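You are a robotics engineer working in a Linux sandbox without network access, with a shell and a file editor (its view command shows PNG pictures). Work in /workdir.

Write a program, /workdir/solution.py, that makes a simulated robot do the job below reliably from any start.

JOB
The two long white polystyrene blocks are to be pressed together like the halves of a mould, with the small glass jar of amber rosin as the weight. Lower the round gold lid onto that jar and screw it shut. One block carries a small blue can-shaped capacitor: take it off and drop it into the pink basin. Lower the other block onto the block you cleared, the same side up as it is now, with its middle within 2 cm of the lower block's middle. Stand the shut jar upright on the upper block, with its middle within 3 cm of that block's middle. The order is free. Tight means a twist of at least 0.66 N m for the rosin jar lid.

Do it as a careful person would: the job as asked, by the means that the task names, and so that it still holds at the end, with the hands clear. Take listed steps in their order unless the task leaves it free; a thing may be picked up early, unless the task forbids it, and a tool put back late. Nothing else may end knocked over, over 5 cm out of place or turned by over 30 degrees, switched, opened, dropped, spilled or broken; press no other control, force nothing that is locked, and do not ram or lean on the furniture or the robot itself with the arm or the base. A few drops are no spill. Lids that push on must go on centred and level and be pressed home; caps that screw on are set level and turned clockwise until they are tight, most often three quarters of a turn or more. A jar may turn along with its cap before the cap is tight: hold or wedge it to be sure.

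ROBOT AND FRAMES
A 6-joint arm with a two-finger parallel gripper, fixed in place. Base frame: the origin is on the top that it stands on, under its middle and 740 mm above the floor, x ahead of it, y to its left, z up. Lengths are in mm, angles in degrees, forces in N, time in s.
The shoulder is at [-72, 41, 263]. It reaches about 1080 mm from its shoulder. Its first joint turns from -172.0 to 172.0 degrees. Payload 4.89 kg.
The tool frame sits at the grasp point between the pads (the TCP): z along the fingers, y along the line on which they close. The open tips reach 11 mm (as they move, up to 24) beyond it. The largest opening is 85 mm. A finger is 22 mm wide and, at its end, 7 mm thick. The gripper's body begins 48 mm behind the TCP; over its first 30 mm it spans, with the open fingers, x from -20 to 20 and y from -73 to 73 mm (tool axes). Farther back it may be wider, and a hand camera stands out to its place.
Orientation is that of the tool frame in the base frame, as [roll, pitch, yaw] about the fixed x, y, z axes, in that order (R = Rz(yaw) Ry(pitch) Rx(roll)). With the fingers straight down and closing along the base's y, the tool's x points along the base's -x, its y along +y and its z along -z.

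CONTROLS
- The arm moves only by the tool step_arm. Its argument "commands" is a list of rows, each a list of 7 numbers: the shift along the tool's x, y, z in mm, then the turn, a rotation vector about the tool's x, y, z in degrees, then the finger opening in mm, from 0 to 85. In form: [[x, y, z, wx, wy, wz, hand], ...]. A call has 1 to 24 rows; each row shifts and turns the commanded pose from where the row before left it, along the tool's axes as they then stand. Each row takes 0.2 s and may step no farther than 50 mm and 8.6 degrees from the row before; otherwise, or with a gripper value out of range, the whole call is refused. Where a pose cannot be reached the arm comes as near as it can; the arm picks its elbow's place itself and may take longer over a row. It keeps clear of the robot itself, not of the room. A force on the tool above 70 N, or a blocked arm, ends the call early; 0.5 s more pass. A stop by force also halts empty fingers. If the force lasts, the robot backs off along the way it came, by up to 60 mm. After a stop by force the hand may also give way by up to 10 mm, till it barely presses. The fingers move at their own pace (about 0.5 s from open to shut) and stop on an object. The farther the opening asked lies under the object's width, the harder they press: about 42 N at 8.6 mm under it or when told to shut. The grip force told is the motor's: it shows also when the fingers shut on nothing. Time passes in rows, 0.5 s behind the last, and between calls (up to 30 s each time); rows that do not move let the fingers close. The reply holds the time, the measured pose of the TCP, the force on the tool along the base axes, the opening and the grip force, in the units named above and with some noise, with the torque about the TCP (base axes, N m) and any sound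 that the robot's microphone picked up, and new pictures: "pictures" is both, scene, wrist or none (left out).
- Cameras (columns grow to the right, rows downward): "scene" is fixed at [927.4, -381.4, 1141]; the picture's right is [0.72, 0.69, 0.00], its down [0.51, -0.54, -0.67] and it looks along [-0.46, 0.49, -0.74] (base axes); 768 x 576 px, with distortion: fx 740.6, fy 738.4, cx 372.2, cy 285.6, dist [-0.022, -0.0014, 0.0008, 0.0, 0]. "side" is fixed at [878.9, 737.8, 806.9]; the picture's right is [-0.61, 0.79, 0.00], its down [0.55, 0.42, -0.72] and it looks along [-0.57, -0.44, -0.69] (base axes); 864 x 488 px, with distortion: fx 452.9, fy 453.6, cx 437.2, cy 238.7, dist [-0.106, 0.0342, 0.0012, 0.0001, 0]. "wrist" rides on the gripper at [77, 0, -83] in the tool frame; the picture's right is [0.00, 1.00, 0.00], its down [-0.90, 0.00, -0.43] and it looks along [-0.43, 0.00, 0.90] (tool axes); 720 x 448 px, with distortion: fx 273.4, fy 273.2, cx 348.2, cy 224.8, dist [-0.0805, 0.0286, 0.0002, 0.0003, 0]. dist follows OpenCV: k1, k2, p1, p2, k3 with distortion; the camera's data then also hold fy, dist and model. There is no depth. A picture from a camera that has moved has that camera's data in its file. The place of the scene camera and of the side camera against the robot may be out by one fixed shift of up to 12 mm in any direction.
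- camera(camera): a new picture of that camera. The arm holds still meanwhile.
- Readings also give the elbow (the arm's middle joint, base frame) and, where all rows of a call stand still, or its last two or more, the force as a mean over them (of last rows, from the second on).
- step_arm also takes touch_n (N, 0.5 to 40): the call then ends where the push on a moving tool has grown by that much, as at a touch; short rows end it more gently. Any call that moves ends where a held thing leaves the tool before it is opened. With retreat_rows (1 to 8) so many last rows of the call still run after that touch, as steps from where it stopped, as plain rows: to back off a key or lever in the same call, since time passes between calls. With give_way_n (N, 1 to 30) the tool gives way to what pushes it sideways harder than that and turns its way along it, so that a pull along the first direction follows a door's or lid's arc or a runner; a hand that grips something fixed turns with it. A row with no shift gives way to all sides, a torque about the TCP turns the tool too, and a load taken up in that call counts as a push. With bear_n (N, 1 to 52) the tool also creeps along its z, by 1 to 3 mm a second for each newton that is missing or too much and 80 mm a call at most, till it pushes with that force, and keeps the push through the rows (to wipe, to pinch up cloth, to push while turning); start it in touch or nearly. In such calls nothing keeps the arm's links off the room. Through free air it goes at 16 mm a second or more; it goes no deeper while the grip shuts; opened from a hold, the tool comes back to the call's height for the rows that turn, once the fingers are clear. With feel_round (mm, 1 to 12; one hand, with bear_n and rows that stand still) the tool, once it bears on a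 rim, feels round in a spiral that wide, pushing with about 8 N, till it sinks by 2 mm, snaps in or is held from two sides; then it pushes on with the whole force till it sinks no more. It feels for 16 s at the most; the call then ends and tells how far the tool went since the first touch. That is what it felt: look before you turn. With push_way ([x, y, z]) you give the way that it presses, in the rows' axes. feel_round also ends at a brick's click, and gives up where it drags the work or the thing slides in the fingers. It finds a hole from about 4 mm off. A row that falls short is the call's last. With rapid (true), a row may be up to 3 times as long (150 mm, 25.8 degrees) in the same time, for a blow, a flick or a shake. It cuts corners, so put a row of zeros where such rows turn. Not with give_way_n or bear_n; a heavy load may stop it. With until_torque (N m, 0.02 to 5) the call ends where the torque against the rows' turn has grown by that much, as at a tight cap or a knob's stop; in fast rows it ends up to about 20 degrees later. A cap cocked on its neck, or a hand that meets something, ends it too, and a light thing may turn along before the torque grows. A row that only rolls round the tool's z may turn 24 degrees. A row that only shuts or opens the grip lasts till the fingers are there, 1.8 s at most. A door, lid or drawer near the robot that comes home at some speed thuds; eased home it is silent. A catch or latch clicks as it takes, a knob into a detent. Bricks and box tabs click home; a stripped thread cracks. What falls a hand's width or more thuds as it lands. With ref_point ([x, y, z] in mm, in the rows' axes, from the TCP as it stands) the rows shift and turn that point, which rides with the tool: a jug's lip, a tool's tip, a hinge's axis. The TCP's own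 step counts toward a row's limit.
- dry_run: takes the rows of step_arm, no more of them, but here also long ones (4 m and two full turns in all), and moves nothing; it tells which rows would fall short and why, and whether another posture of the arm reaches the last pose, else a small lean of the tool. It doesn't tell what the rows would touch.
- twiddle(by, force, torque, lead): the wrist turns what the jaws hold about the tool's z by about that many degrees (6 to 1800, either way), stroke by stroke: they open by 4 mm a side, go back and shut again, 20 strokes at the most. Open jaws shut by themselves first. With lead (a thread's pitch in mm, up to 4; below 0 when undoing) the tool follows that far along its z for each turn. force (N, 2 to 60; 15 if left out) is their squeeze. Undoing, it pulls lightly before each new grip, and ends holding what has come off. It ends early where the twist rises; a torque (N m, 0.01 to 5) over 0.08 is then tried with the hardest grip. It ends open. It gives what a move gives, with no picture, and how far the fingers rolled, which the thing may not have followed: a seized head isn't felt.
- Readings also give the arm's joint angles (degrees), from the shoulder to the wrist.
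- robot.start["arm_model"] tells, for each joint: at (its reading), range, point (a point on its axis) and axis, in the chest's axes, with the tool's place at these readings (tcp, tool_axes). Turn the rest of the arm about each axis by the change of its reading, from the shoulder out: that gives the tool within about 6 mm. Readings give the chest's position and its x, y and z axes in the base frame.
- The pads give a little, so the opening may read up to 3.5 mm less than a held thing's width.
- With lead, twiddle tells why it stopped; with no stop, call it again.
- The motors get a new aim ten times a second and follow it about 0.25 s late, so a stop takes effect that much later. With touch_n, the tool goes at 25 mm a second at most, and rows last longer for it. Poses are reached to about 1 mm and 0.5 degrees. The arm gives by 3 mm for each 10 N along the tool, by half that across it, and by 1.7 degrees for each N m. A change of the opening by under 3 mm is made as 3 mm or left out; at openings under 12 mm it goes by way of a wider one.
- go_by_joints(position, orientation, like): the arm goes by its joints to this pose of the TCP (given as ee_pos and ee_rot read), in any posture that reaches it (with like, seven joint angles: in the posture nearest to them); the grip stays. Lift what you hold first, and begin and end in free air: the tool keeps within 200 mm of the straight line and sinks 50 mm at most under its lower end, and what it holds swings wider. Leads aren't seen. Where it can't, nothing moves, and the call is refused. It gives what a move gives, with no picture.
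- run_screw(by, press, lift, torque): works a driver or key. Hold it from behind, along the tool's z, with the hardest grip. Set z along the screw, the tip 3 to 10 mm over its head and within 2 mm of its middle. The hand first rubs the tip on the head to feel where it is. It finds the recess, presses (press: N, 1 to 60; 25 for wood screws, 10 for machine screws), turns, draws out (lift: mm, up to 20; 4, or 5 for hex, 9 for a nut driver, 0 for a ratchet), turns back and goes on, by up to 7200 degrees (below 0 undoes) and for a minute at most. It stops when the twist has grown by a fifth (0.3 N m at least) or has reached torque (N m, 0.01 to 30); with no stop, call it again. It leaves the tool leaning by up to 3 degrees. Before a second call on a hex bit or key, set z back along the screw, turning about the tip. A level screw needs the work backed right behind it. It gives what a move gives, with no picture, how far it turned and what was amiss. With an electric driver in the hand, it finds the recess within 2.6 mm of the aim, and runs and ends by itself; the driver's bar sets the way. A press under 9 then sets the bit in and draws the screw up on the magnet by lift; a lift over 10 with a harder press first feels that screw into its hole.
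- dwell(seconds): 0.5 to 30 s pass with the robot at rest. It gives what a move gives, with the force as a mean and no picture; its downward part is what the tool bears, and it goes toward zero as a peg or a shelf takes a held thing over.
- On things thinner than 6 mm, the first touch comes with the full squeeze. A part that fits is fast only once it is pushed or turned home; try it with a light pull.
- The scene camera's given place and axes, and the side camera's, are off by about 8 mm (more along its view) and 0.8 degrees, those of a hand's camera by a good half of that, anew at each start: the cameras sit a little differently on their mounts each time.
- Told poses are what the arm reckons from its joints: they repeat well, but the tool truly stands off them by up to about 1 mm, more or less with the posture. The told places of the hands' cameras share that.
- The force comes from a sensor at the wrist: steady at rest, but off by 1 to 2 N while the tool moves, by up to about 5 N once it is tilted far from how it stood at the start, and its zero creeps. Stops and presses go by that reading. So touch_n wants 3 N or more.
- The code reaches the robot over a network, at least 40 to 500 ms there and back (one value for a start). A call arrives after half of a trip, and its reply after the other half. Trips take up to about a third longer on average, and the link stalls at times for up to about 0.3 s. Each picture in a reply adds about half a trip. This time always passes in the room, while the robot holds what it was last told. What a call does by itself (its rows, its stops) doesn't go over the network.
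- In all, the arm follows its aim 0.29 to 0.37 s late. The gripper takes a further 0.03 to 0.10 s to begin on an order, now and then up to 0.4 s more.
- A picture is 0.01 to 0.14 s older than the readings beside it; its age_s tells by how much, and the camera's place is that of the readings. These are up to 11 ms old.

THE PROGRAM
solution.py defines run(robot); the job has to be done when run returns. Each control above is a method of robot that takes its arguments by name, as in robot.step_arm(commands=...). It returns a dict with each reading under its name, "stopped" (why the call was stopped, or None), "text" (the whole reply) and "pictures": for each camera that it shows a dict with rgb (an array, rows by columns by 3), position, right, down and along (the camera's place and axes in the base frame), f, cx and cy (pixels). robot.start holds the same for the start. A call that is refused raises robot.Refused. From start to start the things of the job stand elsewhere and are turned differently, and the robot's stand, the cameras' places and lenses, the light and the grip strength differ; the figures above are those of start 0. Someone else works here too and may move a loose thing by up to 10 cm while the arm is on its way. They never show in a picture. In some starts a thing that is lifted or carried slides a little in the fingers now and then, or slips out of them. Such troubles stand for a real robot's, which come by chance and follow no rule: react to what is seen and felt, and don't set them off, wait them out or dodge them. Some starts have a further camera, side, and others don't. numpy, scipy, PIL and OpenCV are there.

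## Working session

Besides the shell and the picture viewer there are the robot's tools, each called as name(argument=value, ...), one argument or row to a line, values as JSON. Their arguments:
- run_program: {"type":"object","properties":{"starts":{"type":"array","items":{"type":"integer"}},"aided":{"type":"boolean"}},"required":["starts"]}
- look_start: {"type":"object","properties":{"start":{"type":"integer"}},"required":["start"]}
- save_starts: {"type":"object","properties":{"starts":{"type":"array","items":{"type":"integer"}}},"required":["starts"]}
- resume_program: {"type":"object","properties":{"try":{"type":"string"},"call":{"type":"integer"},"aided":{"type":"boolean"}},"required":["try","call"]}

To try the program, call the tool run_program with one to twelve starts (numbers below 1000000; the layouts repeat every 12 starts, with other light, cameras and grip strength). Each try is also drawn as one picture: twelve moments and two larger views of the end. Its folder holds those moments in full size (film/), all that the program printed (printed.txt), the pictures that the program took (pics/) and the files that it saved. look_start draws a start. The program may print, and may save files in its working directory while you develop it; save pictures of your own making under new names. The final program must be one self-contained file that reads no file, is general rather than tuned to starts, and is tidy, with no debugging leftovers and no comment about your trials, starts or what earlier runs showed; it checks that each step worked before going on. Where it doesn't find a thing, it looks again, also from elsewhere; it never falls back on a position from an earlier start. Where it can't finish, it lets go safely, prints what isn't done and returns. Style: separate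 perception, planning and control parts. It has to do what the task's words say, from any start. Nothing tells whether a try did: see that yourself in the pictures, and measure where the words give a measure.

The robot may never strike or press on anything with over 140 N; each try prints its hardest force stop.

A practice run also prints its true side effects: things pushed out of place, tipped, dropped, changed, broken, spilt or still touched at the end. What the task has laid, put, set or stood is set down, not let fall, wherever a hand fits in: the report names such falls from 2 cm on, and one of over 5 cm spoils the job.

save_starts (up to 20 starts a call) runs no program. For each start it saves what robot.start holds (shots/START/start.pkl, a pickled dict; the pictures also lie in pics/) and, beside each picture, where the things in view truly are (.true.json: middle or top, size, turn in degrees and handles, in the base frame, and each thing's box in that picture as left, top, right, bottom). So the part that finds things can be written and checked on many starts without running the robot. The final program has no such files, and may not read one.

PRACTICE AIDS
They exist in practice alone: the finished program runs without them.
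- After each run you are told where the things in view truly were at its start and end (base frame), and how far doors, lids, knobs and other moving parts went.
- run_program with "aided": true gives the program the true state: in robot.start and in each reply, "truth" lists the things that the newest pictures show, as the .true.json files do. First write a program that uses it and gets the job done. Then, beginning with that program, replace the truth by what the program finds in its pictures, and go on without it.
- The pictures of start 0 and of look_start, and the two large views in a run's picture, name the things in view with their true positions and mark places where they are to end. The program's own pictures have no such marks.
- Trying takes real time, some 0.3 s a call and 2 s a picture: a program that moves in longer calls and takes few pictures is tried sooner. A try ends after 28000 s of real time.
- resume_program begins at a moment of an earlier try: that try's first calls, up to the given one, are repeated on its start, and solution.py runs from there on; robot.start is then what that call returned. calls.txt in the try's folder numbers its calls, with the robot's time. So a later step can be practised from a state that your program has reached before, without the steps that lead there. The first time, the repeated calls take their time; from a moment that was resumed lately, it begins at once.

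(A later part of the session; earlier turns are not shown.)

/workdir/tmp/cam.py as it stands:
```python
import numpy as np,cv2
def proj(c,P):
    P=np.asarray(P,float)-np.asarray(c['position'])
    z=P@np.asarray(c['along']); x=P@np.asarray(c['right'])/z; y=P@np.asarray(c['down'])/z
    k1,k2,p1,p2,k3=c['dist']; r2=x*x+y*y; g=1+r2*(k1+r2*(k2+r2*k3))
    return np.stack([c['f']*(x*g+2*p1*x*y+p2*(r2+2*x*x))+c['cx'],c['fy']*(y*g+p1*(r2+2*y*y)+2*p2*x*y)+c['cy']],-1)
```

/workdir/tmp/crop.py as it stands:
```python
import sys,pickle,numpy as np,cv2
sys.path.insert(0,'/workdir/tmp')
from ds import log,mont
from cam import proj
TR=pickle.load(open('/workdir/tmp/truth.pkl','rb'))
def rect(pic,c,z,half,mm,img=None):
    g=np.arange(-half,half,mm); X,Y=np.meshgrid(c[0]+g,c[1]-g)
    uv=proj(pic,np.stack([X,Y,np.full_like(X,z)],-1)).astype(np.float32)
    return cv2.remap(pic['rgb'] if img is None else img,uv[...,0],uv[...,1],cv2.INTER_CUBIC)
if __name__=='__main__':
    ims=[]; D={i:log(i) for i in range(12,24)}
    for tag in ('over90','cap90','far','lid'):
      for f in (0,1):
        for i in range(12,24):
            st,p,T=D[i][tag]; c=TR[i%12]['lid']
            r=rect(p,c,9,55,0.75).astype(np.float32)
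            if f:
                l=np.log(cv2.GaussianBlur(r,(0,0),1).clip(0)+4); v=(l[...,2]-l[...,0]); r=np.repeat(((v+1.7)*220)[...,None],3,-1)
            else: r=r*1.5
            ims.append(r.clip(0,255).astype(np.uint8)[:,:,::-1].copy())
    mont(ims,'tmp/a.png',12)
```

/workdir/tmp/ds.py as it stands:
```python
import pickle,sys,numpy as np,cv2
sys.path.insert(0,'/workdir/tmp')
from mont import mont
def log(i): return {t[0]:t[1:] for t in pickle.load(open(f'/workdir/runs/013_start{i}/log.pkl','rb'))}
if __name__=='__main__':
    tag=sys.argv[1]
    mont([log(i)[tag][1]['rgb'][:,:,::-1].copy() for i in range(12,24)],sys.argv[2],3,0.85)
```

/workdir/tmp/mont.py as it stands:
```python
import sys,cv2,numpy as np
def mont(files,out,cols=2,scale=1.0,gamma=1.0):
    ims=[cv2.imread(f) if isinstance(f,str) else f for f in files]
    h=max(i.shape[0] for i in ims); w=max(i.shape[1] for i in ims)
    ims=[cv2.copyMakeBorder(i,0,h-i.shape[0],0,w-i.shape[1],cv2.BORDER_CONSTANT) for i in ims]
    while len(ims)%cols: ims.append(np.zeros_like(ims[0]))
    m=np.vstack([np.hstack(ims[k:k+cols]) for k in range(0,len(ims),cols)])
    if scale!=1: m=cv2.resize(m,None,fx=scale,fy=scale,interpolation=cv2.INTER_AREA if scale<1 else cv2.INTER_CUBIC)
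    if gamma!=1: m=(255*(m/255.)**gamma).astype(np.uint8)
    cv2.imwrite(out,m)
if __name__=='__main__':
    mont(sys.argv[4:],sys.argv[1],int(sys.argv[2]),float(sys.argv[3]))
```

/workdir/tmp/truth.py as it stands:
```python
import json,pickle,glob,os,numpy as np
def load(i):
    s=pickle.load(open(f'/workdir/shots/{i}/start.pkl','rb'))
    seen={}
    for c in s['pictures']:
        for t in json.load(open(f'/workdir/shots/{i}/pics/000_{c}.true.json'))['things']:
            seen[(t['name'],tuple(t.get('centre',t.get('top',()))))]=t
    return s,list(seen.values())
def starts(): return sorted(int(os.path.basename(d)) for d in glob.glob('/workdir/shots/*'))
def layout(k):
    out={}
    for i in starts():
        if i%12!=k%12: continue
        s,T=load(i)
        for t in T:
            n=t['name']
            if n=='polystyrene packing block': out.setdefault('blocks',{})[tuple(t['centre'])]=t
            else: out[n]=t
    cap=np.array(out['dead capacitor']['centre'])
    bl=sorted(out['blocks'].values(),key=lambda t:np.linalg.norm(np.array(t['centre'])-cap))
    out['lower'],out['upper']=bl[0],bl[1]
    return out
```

View /workdir/tmp/a.png

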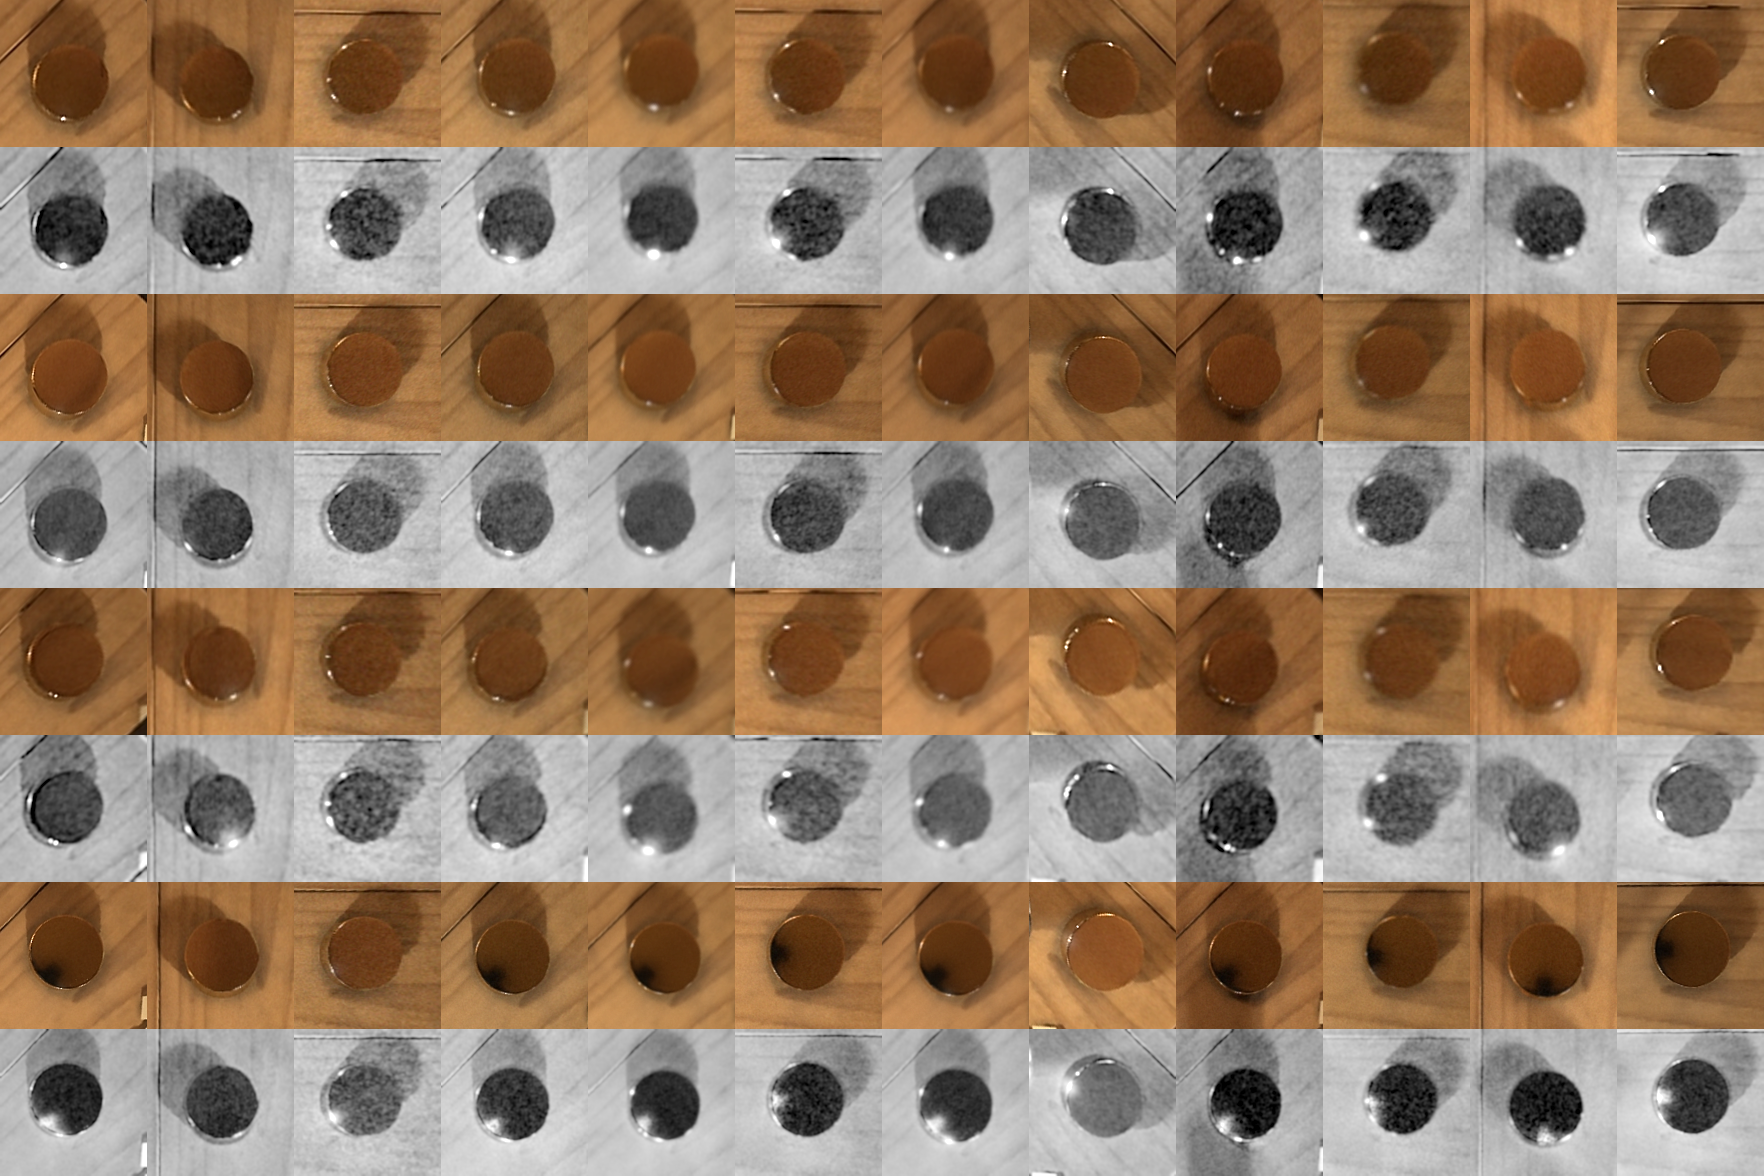

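```bash
cd /workdir && cat > tmp/crop2.py <<'E'
from crop import *
ims=[]; D={i:log(i) for i in range(12,24)}
for tag in ('over90','cap90','far','jar'):
  for f in (0,1):
    for i in range(12,24):
        st,p,T=D[i][tag]; c=TR[i%12]['jar']
        r=rect(p,c,35,55,0.75).astype(np.float32)
        if f:
            l=np.log(cv2.GaussianBlur(r,(0,0),1).clip(0)+4); v=(l[...,2]-l[...,0]); r=np.repeat(((v+2)*128)[...,None],3,-1)
        else: r=r*1.5
        ims.append(r.clip(0,255).astype(np.uint8)[:,:,::-1].copy())
mont(ims,'/workdir/tmp/a.png',12)
E
cd tmp && python3 crop2.py && echo ok
```

```text
ok
```

View /workdir/tmp/a.png

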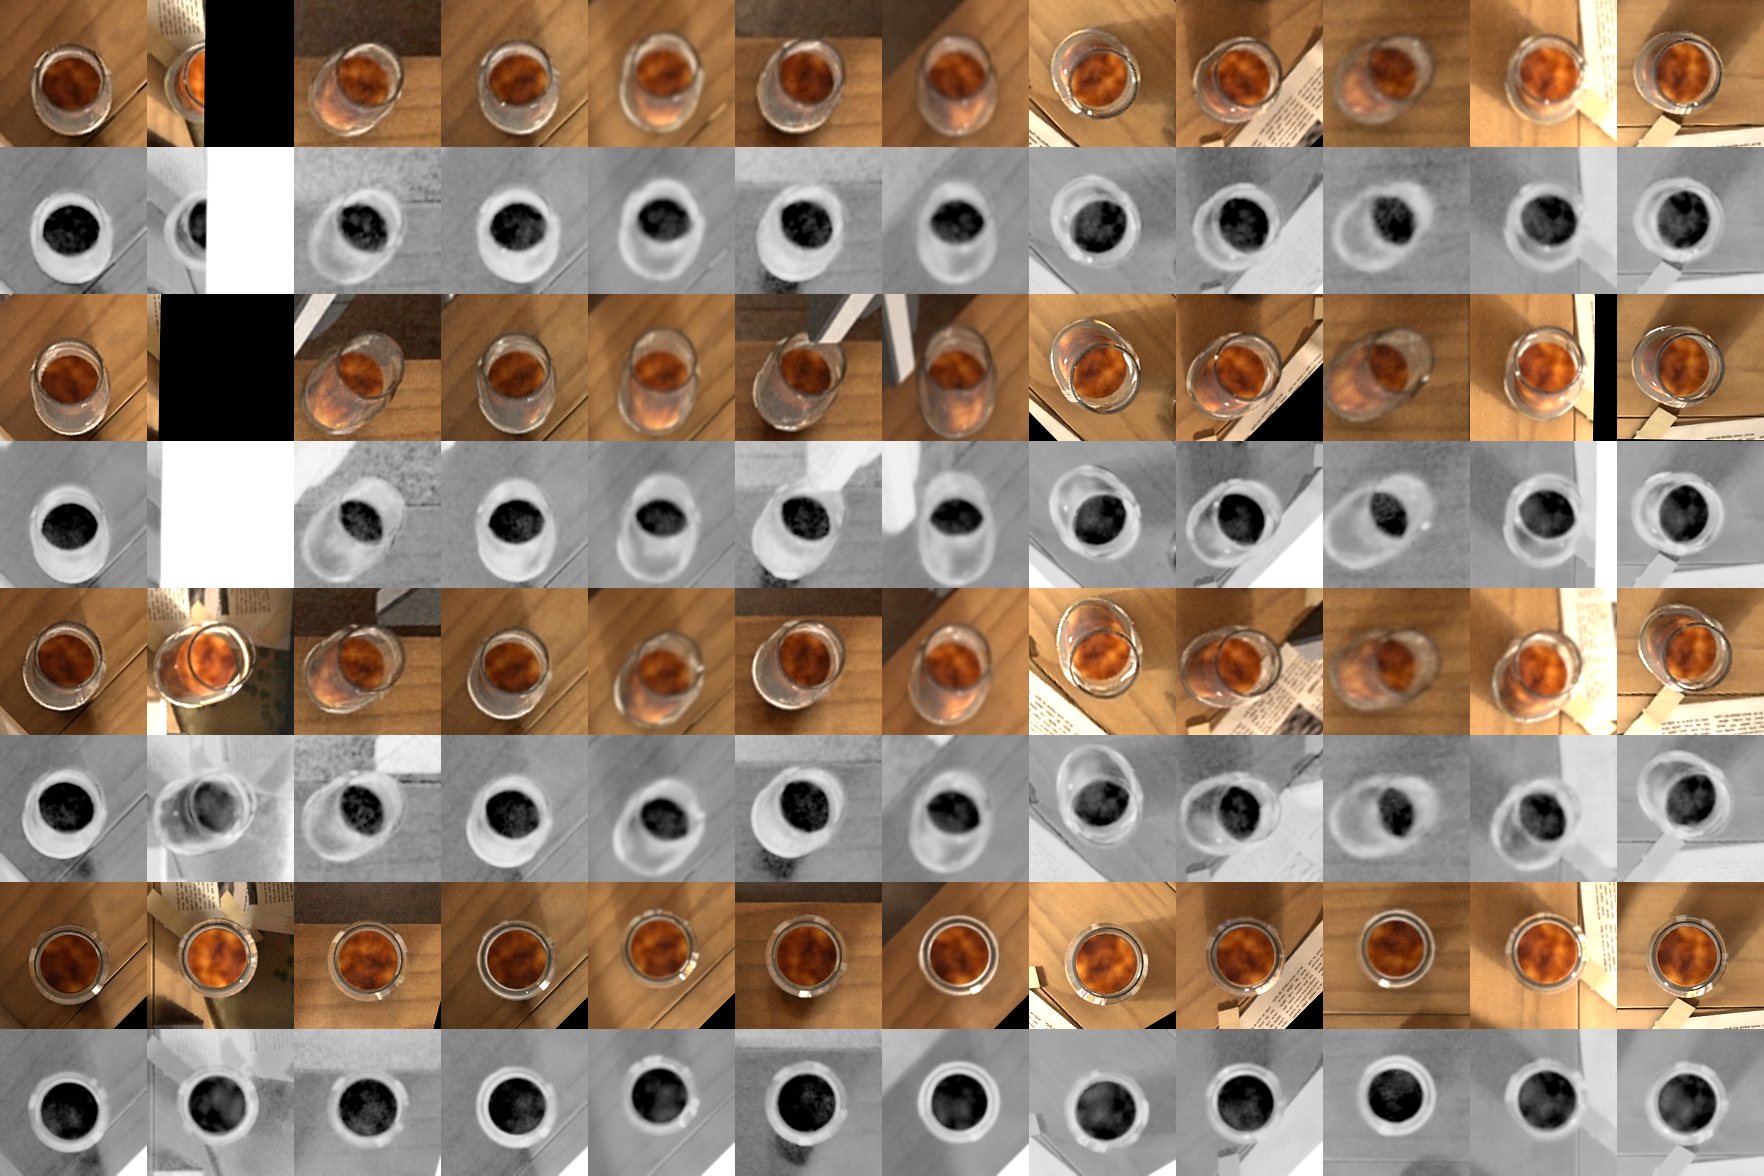

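```bash
cd /workdir
cat > build.sh <<'E'
#!/bin/sh
cd /workdir && cat src/[0-9]*.py > ${1:-solution.py}
E
chmod +x build.sh
cat > src/0_head.py <<'E'
"""Clear one foam block, stack the other on it and weigh them down with the shut rosin jar.

Lengths are in mm, angles in degrees, forces in N and torques in N m, all in the base frame.
The parts, in order: geometry, perception, planning, control and the job itself.
"""
import math
from dataclasses import dataclass, replace

import cv2
import numpy as np
from scipy.optimize import least_squares
from scipy.spatial.transform import Rotation

# Sizes of the things.
BLOCK_LENGTH, BLOCK_WIDTH, BLOCK_HEIGHT, BLOCK_BEVEL = 260.0, 60.0, 90.0, 3.0
CAN_RADIUS, CAN_HEIGHT = 12.5, 36.0
JAR_RADIUS, JAR_HEIGHT, SHUT_HEIGHT = 32.0, 41.0, 43.5
MOUTH_RADIUS, ROSIN_RADIUS, ROSIN_HEIGHT = 22.5, 24.0, 22.0
LID_RADIUS, LID_HEIGHT = 28.5, 9.0
BASIN_RADIUS, BASIN_HEIGHT = 142.0, 103.0


class Setback(Exception):
    """A step did not go as planned; it may be tried again after a fresh look."""


# ======================================================================================
# Geometry
# ======================================================================================

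def wrap(angle, period=360.0):
    return (angle + period / 2) % period - period / 2


def direction(angle):
    return np.array([math.cos(math.radians(angle)), math.sin(math.radians(angle))])


def bearing(vector):
    return math.degrees(math.atan2(vector[1], vector[0]))


def distance(a, b):
    return np.linalg.norm(np.asarray(a) - b, axis=-1)


def at_height(xy, z):
    xy = np.asarray(xy, float)
    return np.concatenate([xy, np.full(xy.shape[:-1] + (1,), z)], axis=-1)


def grid(centre, span, cell, yaw=0.0):
    """Level grid round centre; the first index runs along yaw, the second across it."""
    steps = np.arange(-round(span / cell), round(span / cell) + 1) * float(cell)
    return centre + steps[:, None, None] * direction(yaw) + steps[:, None] * direction(yaw + 90)


def circle(radius, count=48):
    return radius * np.array([direction(a) for a in np.arange(count) * 360 / count])


def drum(radius, low, high):
    return np.vstack([at_height(circle(radius), low), at_height(circle(radius), high)])


def box(xs, ys, zs):
    return np.array([[x, y, z] for x in xs for y in ys for z in zs], float)


def block_shape(inset=0.0):
    x, y = BLOCK_LENGTH / 2 - inset, BLOCK_WIDTH / 2 - inset
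    return box((-x, x), (-y, y), (inset, BLOCK_HEIGHT - inset))


@dataclass(frozen=True)
class Place:
    """Where a thing is: its middle, the height of its underside and its long direction."""
    xy: np.ndarray
    z: float = 0.0
    yaw: float = 0.0

    @property
    def axes(self):
        return Rotation.from_euler("z", self.yaw, degrees=True).as_matrix()

    def to_base(self, points):
        return points @ self.axes.T + at_height(self.xy, self.z)

    def to_local(self, points):
        return (points - at_height(self.xy, self.z)) @ self.axes

    def nudged(self, change):
        return replace(self, xy=self.xy + change[:2], yaw=self.yaw + change[2])


E
cat > src/1_perception.py <<'E'
# ======================================================================================
# Perception
# ======================================================================================

class View:
    """A picture with its camera, and the colour measures that tell the things apart."""

    def __init__(self, picture, mount=np.zeros(6)):
        self.picture = picture
        self.remount(mount)
        smooth = cv2.GaussianBlur(np.asarray(picture["rgb"], np.float32), (0, 0), 0.8)
        red, green, blue = cv2.split(np.log(smooth + 4))
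        self.blue = blue                # high on white foam
        self.warmth = red - blue        # high on rosin and gold, low on glass and the capacitor
        self.redness = red - green
        self.hidden = np.zeros(blue.shape, np.uint8)

    def remount(self, mount):
        """Correct the told camera pose by a shift and a turn in the camera's own axes."""
        told = np.column_stack([self.picture[axis] for axis in ("right", "down", "along")])
        self.origin = self.picture["position"] + told @ mount[:3]
        self.axes = told @ Rotation.from_rotvec(mount[3:], degrees=True).as_matrix()

    def flatten(self, points):
        """Points on the undistorted picture plane, and their depths."""
        local = (points - self.origin) @ self.axes
        return local[..., :2] / np.maximum(local[..., 2:], 1.0), local[..., 2]

    def project(self, points):
        flat, _ = self.flatten(points)
        x, y = flat[..., 0], flat[..., 1]
        k1, k2, p1, p2, k3 = self.picture.get("dist", (0.0,) * 5)
        r2 = np.minimum(x * x + y * y, 3.5)
        gain = 1 + r2 * (k1 + r2 * (k2 + r2 * k3))
        u = x * gain + 2 * p1 * x * y + p2 * (r2 + 2 * x * x)
        v = y * gain + 2 * p2 * x * y + p1 * (r2 + 2 * y * y)
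        fx, fy = self.picture["f"], self.picture.get("fy", self.picture["f"])
        return np.stack([fx * u + self.picture["cx"], fy * v + self.picture["cy"]], axis=-1)

    def scale(self, points):
        """Pixels to the millimetre at these points."""
        return self.picture["f"] / np.maximum(self.flatten(points)[1], 1.0)

    def hide(self, points, margin=4):
        """Leave out of all readings what a convex body covers."""
        samples, _ = outline(self, points)
        corners = np.clip(self.project(samples), -5000, 5000).round().astype(np.int32)
        cv2.fillPoly(self.hidden, [corners], 1)
        cv2.polylines(self.hidden, [corners], True, 1, 2 * margin + 1)

    def read(self, channel, pixels):
        """Values at a 2-D array of pixels; NaN where the picture shows nothing of use."""
        image = np.where(self.hidden, np.float32("nan"), channel)
        pixels = np.clip(pixels, -9, 9999).astype(np.float32)
        return cv2.remap(image, pixels, None, cv2.INTER_LINEAR, borderValue=float("nan"))

    def level(self, channel, xy, z):
        """Values on a level grid at height z."""
        return self.read(channel, self.project(at_height(xy, z)))


def outline(view, points, count=120):
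    """Points along the silhouette of a convex body, with outward normals in the picture."""
    flat, _ = view.flatten(points)
    order = cv2.convexHull(flat.astype(np.float32), returnPoints=False).ravel()
    order = np.append(order, order[0])
    run = np.concatenate([[0], np.cumsum(distance(flat[order[1:]], flat[order[:-1]]))])
    marks = (np.arange(count) + 0.5) / count * run[-1]
    side = np.searchsorted(run, marks) - 1
    edge = points[order[side + 1]] - points[order[side]]
    samples = points[order[side]] + edge * ((marks - run[side]) / np.diff(run)[side])[:, None]
    tangent = view.project(samples + 1e-3 * edge) - view.project(samples)
    normals = np.column_stack([tangent[:, 1], -tangent[:, 0]])
    return samples, normals / (np.linalg.norm(normals, axis=1, keepdims=True) + 1e-12)


@dataclass
class Edges:
    """Edges that a picture shows near the expected outline of a thing."""
    view: View
    local: np.ndarray       # outline points in the thing's own frame
    normals: np.ndarray
    pixels: np.ndarray      # where the edge was seen for each
    bevel: float
    in_sight: int           # outline points that could be seen, with an edge or not
    total: int

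    def misfit(self, place):
        points = place.to_base(self.local)
        gap = np.sum((self.view.project(points) - self.pixels) * self.normals, axis=1)
        return gap + self.bevel * self.view.scale(points)


def trace(view, channel, place, samples, normals, reach, least, bevel=0.0):
    """Seek, within reach pixels of each outline point, the steepest outward fall of a channel."""
    steps = np.arange(-reach - 1.5, reach + 1.6, 0.5)
    start = view.project(samples) + normals * (bevel * view.scale(samples))[:, None]
    profile = view.read(channel, start[:, None] + steps[:, None] * normals[:, None])
    seen = np.isfinite(profile).all(axis=1)
    fall = np.nan_to_num(profile[:, :-4] - profile[:, 4:])
    best = 1 + np.argmax(fall[:, 1:-1], axis=1)
    before, peak, after = (fall[np.arange(len(fall)), best + k] for k in (-1, 0, 1))
    found = seen & (peak > least) & (peak >= before) & (peak >= after)
    offset = steps[best + 2] + 0.25 * (after - before) / np.maximum(2 * peak - before - after, 1e-6)
    pixels = start + offset[:, None] * normals
    return Edges(view, place.to_local(samples)[found], normals[found], pixels[found], bevel,
                 int(seen.sum()), len(samples))


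def fit(tracer, view, place, slack):
    """Pull a place, right to within slack mm, onto the edges in a view.

    Returns the place, the share of the visible outline that has an edge right on it and the
    share of the outline that is visible. Blur makes things look a little larger or smaller,
    so a common offset of all edges is fitted as well.
    """
    wide = max(3.0, slack * float(view.scale(at_height(place.xy, place.z))))
    for reach in (wide, max(3.0, wide / 2), 3.0, 2.5):
        edges = tracer(view, place, reach)
        if len(edges.local) < 12:
            return place, 0.0, edges.in_sight / max(edges.total, 1)
        solved = least_squares(
            lambda p: np.append(edges.misfit(place.nudged(p)) + p[3], p * [0.01, 0.01, 0.01, 1.0]),
            np.zeros(4), loss="cauchy", f_scale=reach / 4, x_scale=1.0, max_nfev=20)
        place = place.nudged(solved.x)
    close = np.abs(solved.fun[:-4]) < 1.2
    return place, close.sum() / edges.in_sight, edges.in_sight / edges.total


def peaks(score, count, apart):
    """Indices of the highest values of a grid, at least apart cells from each other."""
    score = np.nan_to_num(score, nan=-9.0).astype(np.float32)
    for _ in range(count):
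        row, column = np.unravel_index(np.argmax(score), score.shape)
        if score[row, column] <= 0:
            return
        yield row, column
        cv2.circle(score, (int(column), int(row)), int(apart), -9.0, -1)


def shifted(image, rows, columns):
    """The image as read at an offset from each cell."""
    move = np.float32([[1, 0, -columns], [0, 1, -rows]])
    return cv2.warpAffine(image, move, image.shape[::-1], borderValue=float("nan"))


# ---- the blocks ----------------------------------------------------------------------

def trace_block(view, place, reach):
    samples, normals = outline(view, place.to_base(block_shape(BLOCK_BEVEL)), 160)
    return trace(view, np.exp(view.blue) / 100, place, samples, normals, reach, 0.05, BLOCK_BEVEL)


def block_guesses(view, centre, span, z=0.0, cell=5.0):
    """Rough places of blocks, with scores: a pale, plain top and a dark edge all round."""
    half = np.array([BLOCK_LENGTH, BLOCK_WIDTH]) / 2
    blur = cv2.GaussianBlur(view.blue, (0, 0), 2.0)
    rough = np.abs(view.blue - blur)
    foam = np.clip((0.75 - view.warmth) / 0.2, 0, 1) * np.clip((0.06 - rough) / 0.04, 0, 1)
    cells = grid(centre, span + half[0], cell)
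    planes = [view.level(view.blue, cells, z), view.level(view.blue, cells, z + BLOCK_HEIGHT),
              view.level(foam, cells, z + BLOCK_HEIGHT)]
    size, middle = cells.shape[:2], ((len(cells) - 1) / 2,) * 2
    length, width = (int(2 * h / cell) // 2 * 2 - 1 for h in half)
    best, best_yaw = np.zeros(size, np.float32), np.zeros(size)
    for yaw in range(0, 180, 4):
        turn = cv2.getRotationMatrix2D(middle, -yaw, 1.0)
        foot, top, pale = (cv2.warpAffine(p, turn, size, borderValue=float("nan")) for p in planes)
        eye = (view.origin[:2] - centre) @ np.array([direction(yaw), direction(yaw + 90)]).T
        steps = (np.arange(size[0]) - middle[0]) * cell
        score = np.zeros(size, np.float32)
        for axis, strip, weight in ((0, (width, 1), 0.15), (1, (1, length), 0.35)):
            for sign in (-1, 1):
                out = sign * np.eye(2)[axis]
                face_seen = np.expand_dims(sign * (eye[axis] - steps) > half[axis], 1 - axis)
                falls = [np.nan_to_num(shifted(p, *(out * (half[axis] - 7) / cell))
                                       - shifted(p, *(out * (half[axis] + 7) / cell)))
                         for p in (foot, top)]
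                fall = np.clip(np.where(face_seen, *falls) / 0.5, -0.5, 1)
                score += weight * cv2.blur(fall, strip)
        score *= cv2.blur(np.nan_to_num(pale), (width - 2, length - 2))
        score = cv2.warpAffine(score, turn, size, flags=cv2.INTER_LINEAR | cv2.WARP_INVERSE_MAP)
        best_yaw[score > best] = yaw
        best = np.maximum(best, score)
    best[distance(cells, centre) > span] = 0
    return [(float(best[i]), Place(cells[i], z, best_yaw[i]))
            for i in peaks(best, 4, 0.9 * BLOCK_WIDTH / cell)]


E
cat > tmp/t_block.py <<'E'
import sys,pickle,time,os
os.system('/workdir/build.sh /workdir/tmp/sol.py')
sys.path.insert(0,'/workdir/tmp')
from sol import *
from truth import load
TR=pickle.load(open('/workdir/tmp/truth.pkl','rb'))
for i in range(int(sys.argv[1]),int(sys.argv[2])):
    s,_=load(i); T=TR[i%12]; line=f'{i:2d}'
    for c,p in s['pictures'].items():
        t=time.time(); v=View(p); g=block_guesses(v,np.array([60.,0]),1000); line+=f' {c[:2]}:'
        for sc,pl in g[:3]:
            d=[distance(pl.xy,T[k]) for k in('lower','upper')]; k=int(np.argmin(d))
            line+=f" {'LU'[k] if d[k]<50 and abs(wrap(pl.yaw-T['yaw']-90,180))<12 else 'x'}{sc:.2f}"
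    print(line,f'{time.time()-t:.1f}s')
E
python3 tmp/t_block.py 0 24
```

```text
 0 sc: U0.70 L0.59 x0.56 wr: U0.94 x0.55 x0.51 si: U0.62 L0.54 x0.41 0.8s
 1 sc: U0.94 L0.68 U0.52 wr: x0.43 x0.39 x0.37 si: U0.65 L0.65 x0.55 0.9s
 2 sc: L0.68 U0.65 x0.44 wr: U0.60 U0.45 x0.44 si: U0.87 L0.71 U0.49 0.8s
 3 sc: U0.68 L0.64 x0.60 wr: U0.94 L0.62 x0.51 si: L0.53 U0.49 x0.42 0.9s
 4 sc: U0.81 L0.66 U0.55 wr: U0.95 L0.80 x0.45 si: U0.87 L0.62 x0.47 0.9s
 5 sc: U0.76 L0.65 x0.60 wr: U0.94 x0.51 L0.47 si: U0.76 L0.63 x0.50 0.8s
 6 sc: U0.71 L0.59 x0.47 wr: L0.61 x0.43 x0.42 si: U0.88 L0.68 x0.47 0.9s
 7 sc: U0.75 L0.72 x0.68 wr: U0.86 L0.79 U0.61 si: U0.90 L0.67 x0.56 0.8s
 8 sc: U0.85 L0.64 x0.55 wr: U0.96 L0.84 x0.57 si: U0.88 L0.68 x0.57 0.8s
 9 sc: U0.65 L0.65 L0.45 wr: U0.83 L0.69 U0.57 si: U0.48 L0.47 x0.39 0.8s
10 sc: U0.87 L0.73 U0.48 wr: U0.99 L0.90 x0.57 si: U0.99 L0.85 x0.63 0.9s
11 sc: L0.68 U0.64 x0.55 wr: U0.88 L0.77 x0.50 si: U0.88 L0.72 x0.50 0.8s
12 sc: L0.75 U0.69 x0.51 wr: L0.83 x0.53 x0.45 si: U0.93 L0.73 x0.44 0.8s
13 sc: U0.75 L0.67 x0.58 wr: U0.99 L0.83 x0.59 si: U0.74 L0.63 x0.53 0.8s
14 sc: U0.67 x0.55 L0.51 wr: U0.74 L0.68 x0.40 si: U0.94 L0.62 x0.52 0.8s
15 sc: U0.85 L0.76 x0.56 wr: U0.95 L0.67 x0.46 si: U0.78 L0.64 x0.45 0.8s
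16 sc: L0.55 U0.49 L0.48 wr: L0.60 x0.43 x0.38 si: L0.53 x0.51 U0.46 0.8s
17 sc: U0.95 L0.83 U0.47 wr: U0.75 L0.71 x0.56 si: U0.69 L0.65 x0.48 0.8s
18 sc: U0.68 L0.66 x0.50 wr: x0.41 x0.36 x0.32 si: U0.90 L0.72 x0.52 0.9s
19 sc: U0.73 L0.73 x0.63 wr: L0.85 x0.46 x0.42 si: U0.92 L0.64 x0.54 0.9s
20 sc: U0.87 L0.73 x0.61 wr: x0.44 x0.41 x0.37 si: U0.83 L0.66 x0.47 0.8s
21 sc: U0.93 L0.69 x0.45 wr: L0.59 U0.55 x0.42 si: U0.71 L0.62 x0.55 0.8s
22 sc: U0.89 x0.63 x0.50 wr: U0.80 L0.78 x0.52 si: L0.65 U0.53 x0.42 0.8s
23 sc: U0.71 L0.69 x0.62 wr: L0.86 x0.47 x0.47 si: U0.94 L0.79 U0.48 0.8s
```

```bash
cd /workdir && cat >> src/1_perception.py <<'E'
def calibrate(views, block):
    """The hand camera's true seat on its mount, from views of one block from several sides.

    Returns the correction, the block's place and the worst share of edges that agree.
    """
    traced = []
    for view in views:
        place, _, _ = fit(trace_block, view, block, 15)
        traced.append(trace_block(view, place, 2.5))

    def misfit(p):
        for view in views:
            view.remount(p[:6])
        place = block.nudged(p[6:9])
        prior = p[:6] / [10, 10, 10, 1, 1, 1]
        return np.concatenate([edges.misfit(place) + p[9] for edges in traced] + [prior])

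    solved = least_squares(misfit, np.zeros(10), loss="soft_l1", f_scale=0.5, x_scale=1.0)
    solved = least_squares(misfit, solved.x, loss="cauchy", f_scale=0.3, x_scale=1.0)
    misfit(solved.x)
    place = block.nudged(solved.x[6:9])
    agreement = min(np.sum(np.abs(edges.misfit(place) + solved.x[9]) < 1) / max(edges.in_sight, 1)
                    for edges in traced)
    return solved.x[:6], place, agreement


E
cat > tmp/common.py <<'E'
import sys,pickle,time,os
os.system('/workdir/build.sh /workdir/tmp/sol.py')
sys.path.insert(0,'/workdir/tmp')
from sol import *
from truth import load
from ds import log,mont
TR=pickle.load(open('/workdir/tmp/truth.pkl','rb'))
np.set_printoptions(precision=2,suppress=True,linewidth=170)
def wview(entry,mount=np.zeros(6)):
    st,p,T=entry; v=View(p,mount); R=Rotation.from_euler('xyz',st['ee_rot'],degrees=True).as_matrix(); w=st['opening']/2
    for s in(-1,1):
        v.hide(np.vstack([box((-12,12),(s*(w-1),s*(w+9)),(14,-25)),box((-20,20),(s*(w-3),s*(w+28)),(-35,-45))])@R.T+st['ee_pos'])
    v.hide(box((-20,20),(-80,80),(-32,-70))@R.T+st['ee_pos'])
    return v
E
cat > tmp/t_cal.py <<'E'
from common import *
M={}
for i in range(12,24):
    D=log(i); T=TR[i%12]; b=Place(T['lower']+[3,-2],0,T['yaw']+90+1)
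    out=[]
    for tags in (('over0','over90','cap90','cap270','far'),('over90','cap90','cap270'),('over90','cap270','far')):
        t=time.time(); vs=[wview(D[k]) for k in tags]
        m,p,a=calibrate(vs,b); M.setdefault(i,m)
        print(i,m,p.xy-T['lower'],round(wrap(p.yaw-T['yaw']-90,180),2),round(a,2),round(time.time()-t,1))
pickle.dump(M,open('/workdir/tmp/mounts.pkl','wb'))
v=wview(D['far']); im=v.picture['rgb'].copy(); im[v.hidden>0,1]+=60; cv2.imwrite('/workdir/tmp/a.png',im[:,:,::-1])
E
cd tmp && python3 t_cal.py
```

```text
12 [-8.9   2.32 -1.85 -0.03  0.38  0.22] [ 1.29 -0.6 ] 0.02 0.56 0.3
12 [ -9.46 -33.62 -19.25  -0.03   0.51   0.09] [ 29.53 -28.94] 0.21 0.58 0.2
12 [-7.5   3.5  -2.23  0.09  0.15 -0.01] [ 1.53 -0.31] 0.1 0.56 0.2
13 [ 1.59 -3.54 -4.44 -0.23 -0.63  0.2 ] [ 1.29 -1.25] -0.36 0.0 0.3
13 [ -1.39 -35.54 -22.06   0.57   0.02   0.03] [42.8  -1.88] 0.04 0.0 0.2
13 [ 0.74 -0.76 -4.84  0.28 -0.27 -0.91] [ 2.14 -0.98] 0.8 0.58 0.2
14 [-3.89  1.19 -3.17 -0.23  0.41 -0.51] [ 0.84 -1.22] 0.57 0.76 0.3
14 [-3.26  3.38 -3.36  0.1   0.18  0.09] [ 0.81 -1.51] -0.07 0.76 0.2
14 [-2.37  1.68 -3.07 -0.17  0.1  -0.43] [ 1.16 -1.1 ] 0.38 0.81 0.2
15 [-2.42  1.29 -1.09 -0.2   0.21  0.15] [ 0.96 -1.92] 0.24 0.65 0.2
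15 [ -2.39 -12.66  -7.85  -0.08   0.19   0.09] [ 12.56 -13.37] 0.29 0.65 0.1
15 [-2.4   1.77 -1.15 -0.12  0.23  0.01] [ 1.13 -1.97] 0.37 0.65 0.1
16 [-0.64 -2.82 -7.43 -0.32  1.25 -1.48] [-1.03 -1.24] 1.13 0.0 0.2
16 [3.48 0.89 1.37 1.15 0.08 0.01] [ 0.39 -2.66] -0.71 0.0 0.1
16 [-3.03 -0.67  1.34  0.89  2.21 -4.7 ] [ 0.58 -2.32] 4.45 0.75 0.2
17 [-1.58  1.11  0.97 -0.19  0.11 -0.49] [0.16 1.02] 0.3 0.0 0.2
17 [-1.45  4.77  2.87  0.08 -0.01  0.01] [0.02 3.4 ] -0.23 0.0 0.2
17 [-3.63  1.54  0.98 -0.04  0.62 -0.95] [-0.09  0.42] 0.94 0.77 0.1
18 [ 2.33  1.1   0.63 -0.1  -0.39  0.49] [0.55 0.08] -0.19 0.0 0.2
18 [0.32 4.2  0.76 0.4  0.09 0.04] [ 0.65 -0.46] 0.43 0.0 0.1
18 [ 3.72  1.69  0.7  -0.02 -0.67  0.47] [0.77 0.23] -0.28 0.78 0.1
19 [-2.15  2.42  5.63 -0.2   0.25 -0.49] [ 1.23 -1.27] 0.73 0.0 0.3
19 [129.53   0.32  38.42   0.02 -27.27  -4.79] [ 24.91 -22.34] -7.81 0.02 0.3
19 [-2.4   3.75  5.24  0.04  0.31 -0.58] [ 0.93 -1.65] 0.85 0.69 0.2
20 [-1.92 -2.89 -3.95 -0.74  0.16  1.09] [-3.19 -1.24] -1.15 0.0 0.2
20 [-0.43  2.61 -4.19  0.15  0.04  0.03] [-2.16 -1.36] -0.25 0.0 0.1
20 [ 0.1   0.89 -4.25 -0.13 -0.06  0.02] [-2.26 -1.08] -0.28 0.74 0.1
21 [11.35  1.68 -5.01  0.58 -4.31 10.21] [ 0.8  -1.84] -11.37 0.0 0.2
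21 [-1.84  1.45 -5.62  0.71  0.02  0.03] [ 1.58 -2.06] -0.33 0.0 0.1
21 [10.26 -0.21 -5.64  0.23 -4.1  10.56] [ 0.53 -1.42] -11.58 0.58 0.2
22 [ 3.94  0.6   1.99 -0.61 -0.41 -0.24] [-0.76 -0.44] 0.06 0.0 0.2
22 [117.76   0.71  29.22  -0.01 -23.56  -5.27] [-3.44 26.16] -5.69 0.02 0.2
22 [ 4.44  0.76  1.9  -0.6  -0.52 -0.2 ] [-0.83 -0.34] -0.02 0.77 0.1
23 [-2.01  1.07  1.45  0.19 -0.68 -0.14] [1.29 0.04] 0.08 0.0 0.2
23 [-1.38  4.    1.61  0.66 -0.83 -0.03] [ 1.35 -0.42] -0.08 0.0 0.1
23 [-0.63  1.73  1.52  0.29 -0.95 -0.21] [ 1.56 -0.05] 0.01 0.79 0.1
```

```bash
cd /workdir/tmp && cat >> common.py <<'E'
def draw(v,edges=(),shapes=(),z=1):
    im=cv2.resize(v.picture['rgb'][:,:,::-1],None,fx=z,fy=z,interpolation=cv2.INTER_CUBIC)
    h=cv2.resize(v.hidden,None,fx=z,fy=z,interpolation=cv2.INTER_NEAREST); im[h>0,0]=90
    for P in shapes:
        for q in v.project(outline(v,P)[0]): cv2.circle(im,tuple(int(round(c)) for c in (q+.5)*z-.5),1,(0,0,255),-1)
    for e in edges:
        for q in e.pixels: cv2.circle(im,tuple(int(round(c)) for c in (q+.5)*z-.5),1,(0,255,0),-1)
    return im
E
cat > t1.py <<'E'
from common import *
ims=[]
for i in (12,13,16):
    D=log(i); T=TR[i%12]; b=Place(T['lower']+[3,-2],0,T['yaw']+90+1)
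    for k in('over0','over90','cap90','cap270','far'):
        v=wview(D[k]); p,a,s=fit(trace_block,v,b,15); print(i,k,p.xy-T['lower'],round(wrap(p.yaw-T['yaw']-90,180),2),round(a,2),round(s,2))
        if k in('over90','cap270'): ims.append(draw(v,[trace_block(v,p,2.5)],[p.to_base(block_shape())]))
mont(ims,'a.png',2)
E
python3 t1.py
```

```text
12 over0 [-4.89  2.05] -0.18 0.99 1.0
12 over90 [-2.13 -5.99] 0.06 0.83 1.0
12 cap90 [-1.36 -8.16] 0.08 0.94 0.89
12 cap270 [ 62.52 -51.78] 0.02 0.67 0.89
12 far [-3.35  2.01] 0.01 0.82 1.0
13 over0 [-1.12  1.18] -0.24 0.99 1.0
13 over90 [-1.75 -4.51] -0.04 0.79 1.0
13 cap90 [-350.34   -9.54] -1.63 0.0 0.14
13 cap270 [88.61 -0.27] 0.05 0.7 0.92
13 far [1.49 2.85] 0.1 0.81 1.0
16 over0 [ 3.28 -2.95] -1.03 0.88 1.0
16 over90 [-0.61  3.97] -0.84 0.81 1.0
16 cap90 [-242.77  237.12] -2.73 0.0 0.16
16 cap270 [-0.18 -7.62] -0.8 0.78 1.0
16 far [1.94 1.8 ] -0.72 0.79 1.0
```

View /workdir/tmp/a.png

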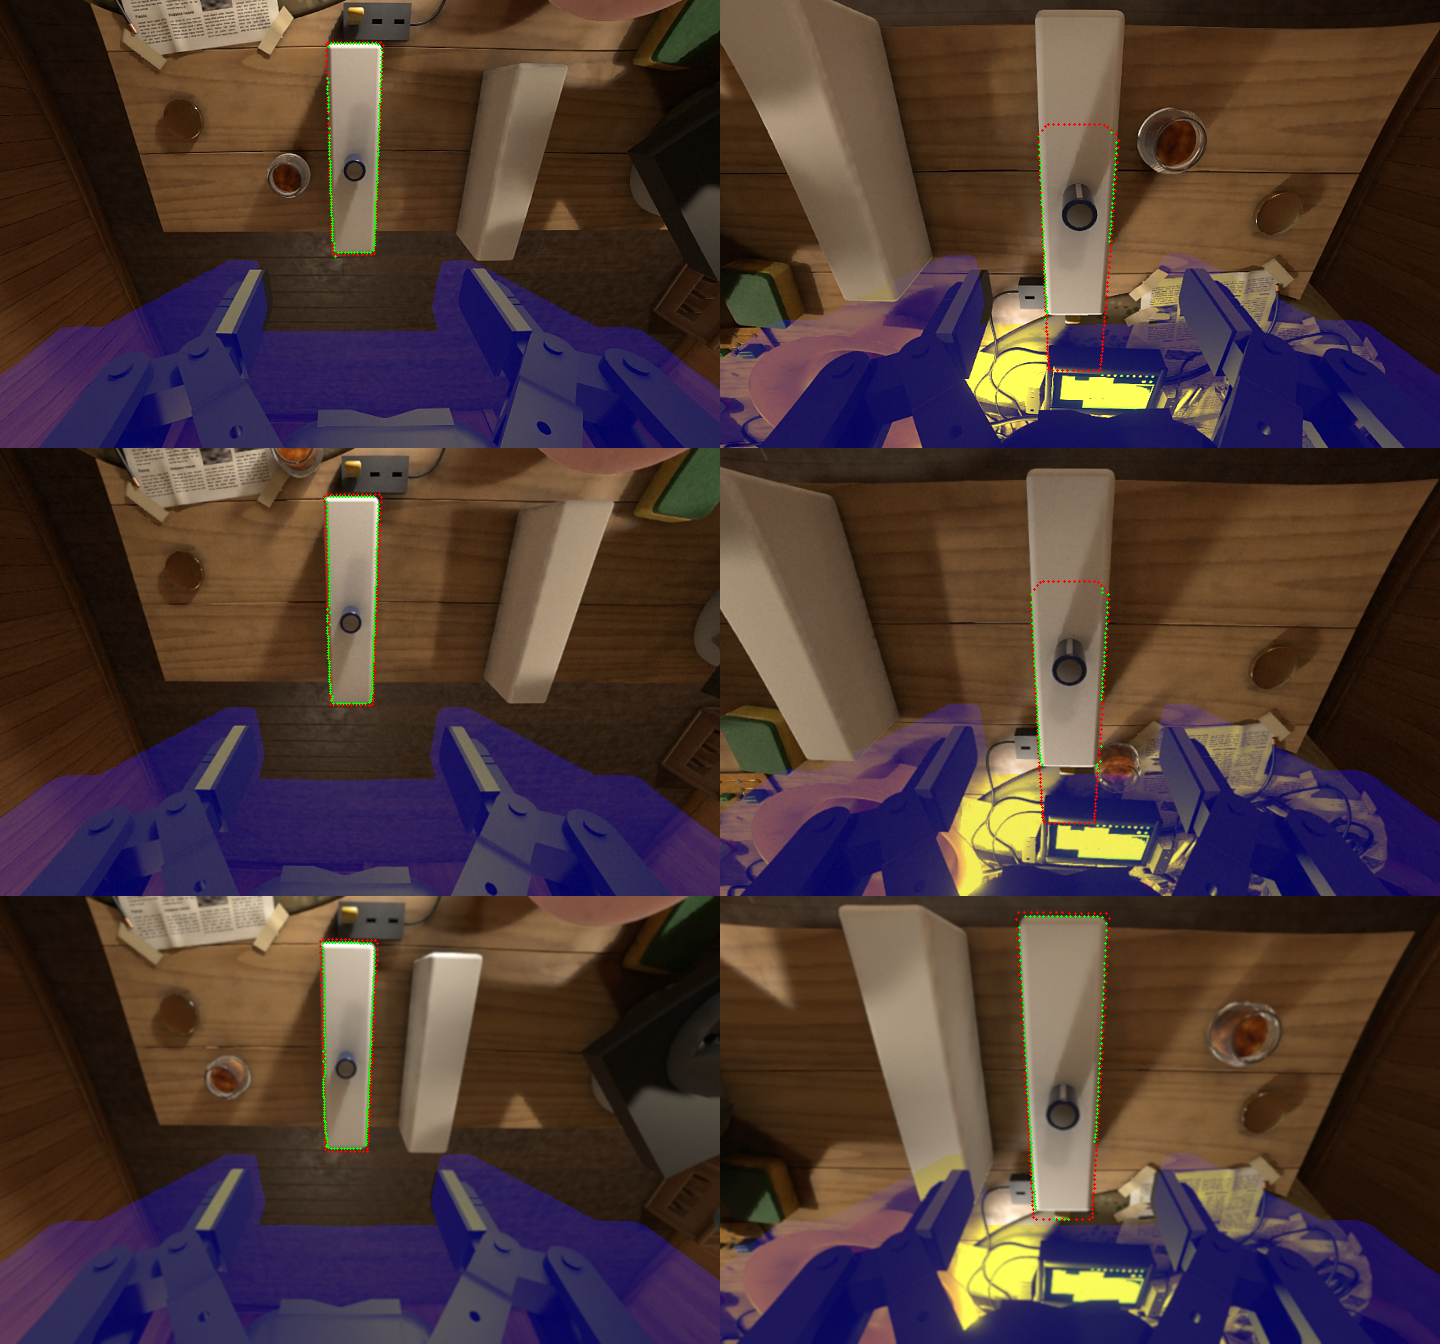

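```bash
cd /workdir && python3 - <<'E'
import re
s=open('src/1_perception.py').read()
old=s[s.index("    seen = np.isfinite(profile).all(axis=1)"):s.index("    pixels = start + offset")]
new='''    fall = profile[:, :-4] - profile[:, 4:]
    seen = np.isfinite(fall[:, fall.shape[1] // 2])
    best = 1 + np.argmax(np.nan_to_num(fall[:, 1:-1]), axis=1)
    before, peak, after = (fall[np.arange(len(fall)), best + k] for k in (-1, 0, 1))
    found = seen & (peak > least) & (peak >= before) & (peak >= after)
    offset = steps[best + 2] + 0.25 * (after - before) / np.maximum(2 * peak - before - after, 1e-6)
'''
s=s.replace(old,new)
s=s.replace("p * [0.01, 0.01, 0.01, 1.0]),\n            np.zeros(4), loss=\"cauchy\", f_scale=reach / 4, x_scale=1.0, max_nfev=20)","p * [0.05, 0.05, 0.05, 1.0]),\n            np.zeros(4), bounds=(-slack, slack), loss=\"cauchy\", f_scale=reach / 4, max_nfev=20)")
open('src/1_perception.py','w').write(s)
s=open('tmp/common.py').read()
s=s.replace("v.hide(np.vstack([box((-12,12),(s*(w-1),s*(w+9)),(14,-25)),box((-20,20),(s*(w-3),s*(w+28)),(-35,-45))])@R.T+st['ee_pos'])","v.hide(box((-11,11),(s*w,s*(w+8)),(12,-27))@R.T+st['ee_pos']); v.hide(np.vstack([box((-14,14),(s*w,s*(w+26)),(-27,-45)),box((-20,20),(s*12,s*73),(-70,-75))])@R.T+st['ee_pos'])")
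s=s.replace("box((-20,20),(-80,80),(-32,-70))","box((-30,30),(-40,40),(-52,-80))")
open('tmp/common.py','w').write(s)
E
cd tmp && python3 t1.py && python3 t_cal.py | awk 'NR%3==1' && cat > t2.py <<'E'
from common import *
mont([draw(wview(log(i)['cap90'])) for i in (12,13,16,19)],'a.png',2)
E
python3 t2.py
```

```text
12 over0 [-4.89  2.04] -0.19 0.99 1.0
12 over90 [-2.13 -5.99] 0.06 0.83 1.0
12 cap90 [-3.34 -6.19] 0.07 0.88 1.0
12 cap270 [5.58 4.89] -0.05 0.79 1.0
12 far [-3.35  2.01] 0.01 0.82 1.0
13 over0 [-1.12  1.19] -0.24 0.99 1.0
13 over90 [-1.75 -4.5 ] -0.05 0.79 1.0
13 cap90 [-3.4  -1.68] 0.15 0.87 1.0
13 cap270 [ 5.83 -0.46] -0.01 0.79 1.0
13 far [1.49 2.85] 0.1 0.81 1.0
16 over0 [ 3.29 -2.96] -1.03 0.88 1.0
16 over90 [-0.61  3.97] -0.84 0.81 1.0
16 cap90 [3.22 0.25] -0.61 0.8 1.0
16 cap270 [-0.18 -7.62] -0.8 0.78 1.0
16 far [1.94 1.79] -0.72 0.79 1.0
12 [-9.04  2.35 -2.17 -0.02  0.45  0.08] [ 1.19 -0.67] 0.17 0.81 0.3
13 [ 1.61 -2.36 -5.54 -0.11 -0.53 -0.3 ] [ 1.26 -1.07] 0.13 0.77 0.3
14 [-3.59  0.89 -3.12 -0.25  0.28 -0.05] [ 0.78 -0.66] 0.11 0.79 0.2
15 [-2.09  1.2  -1.33 -0.23  0.09  0.52] [ 0.52 -1.54] -0.15 0.79 0.2
16 [ 0.13 -1.98 -8.12 -0.24  1.07 -1.25] [-0.91 -1.17] 0.89 0.73 0.3
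17 [-1.96  0.79  0.89 -0.22  0.15 -0.3 ] [0.01 1.25] 0.15 0.81 0.2
18 [ 1.63  0.88  0.49 -0.12 -0.27  0.59] [0.37 0.02] -0.19 0.78 0.2
19 [-2.1   2.98  5.2  -0.16  0.12 -0.11] [ 1.29 -1.43] 0.34 0.76 0.2
20 [-0.76 -0.26 -5.74 -0.49  0.13 -0.01] [-2.62 -0.9 ] -0.15 0.74 0.2
21 [-4.08 -1.86 -6.54  0.21  0.46  0.05] [ 1.19 -2.22] -0.08 0.64 0.3
22 [ 3.97  0.59  2.01 -0.61 -0.43 -0.18] [-0.86 -0.43] 0.02 0.69 0.3
23 [-2.4   0.87  1.3   0.17 -0.63  0.  ] [1.15 0.22] -0.01 0.79 0.2
```

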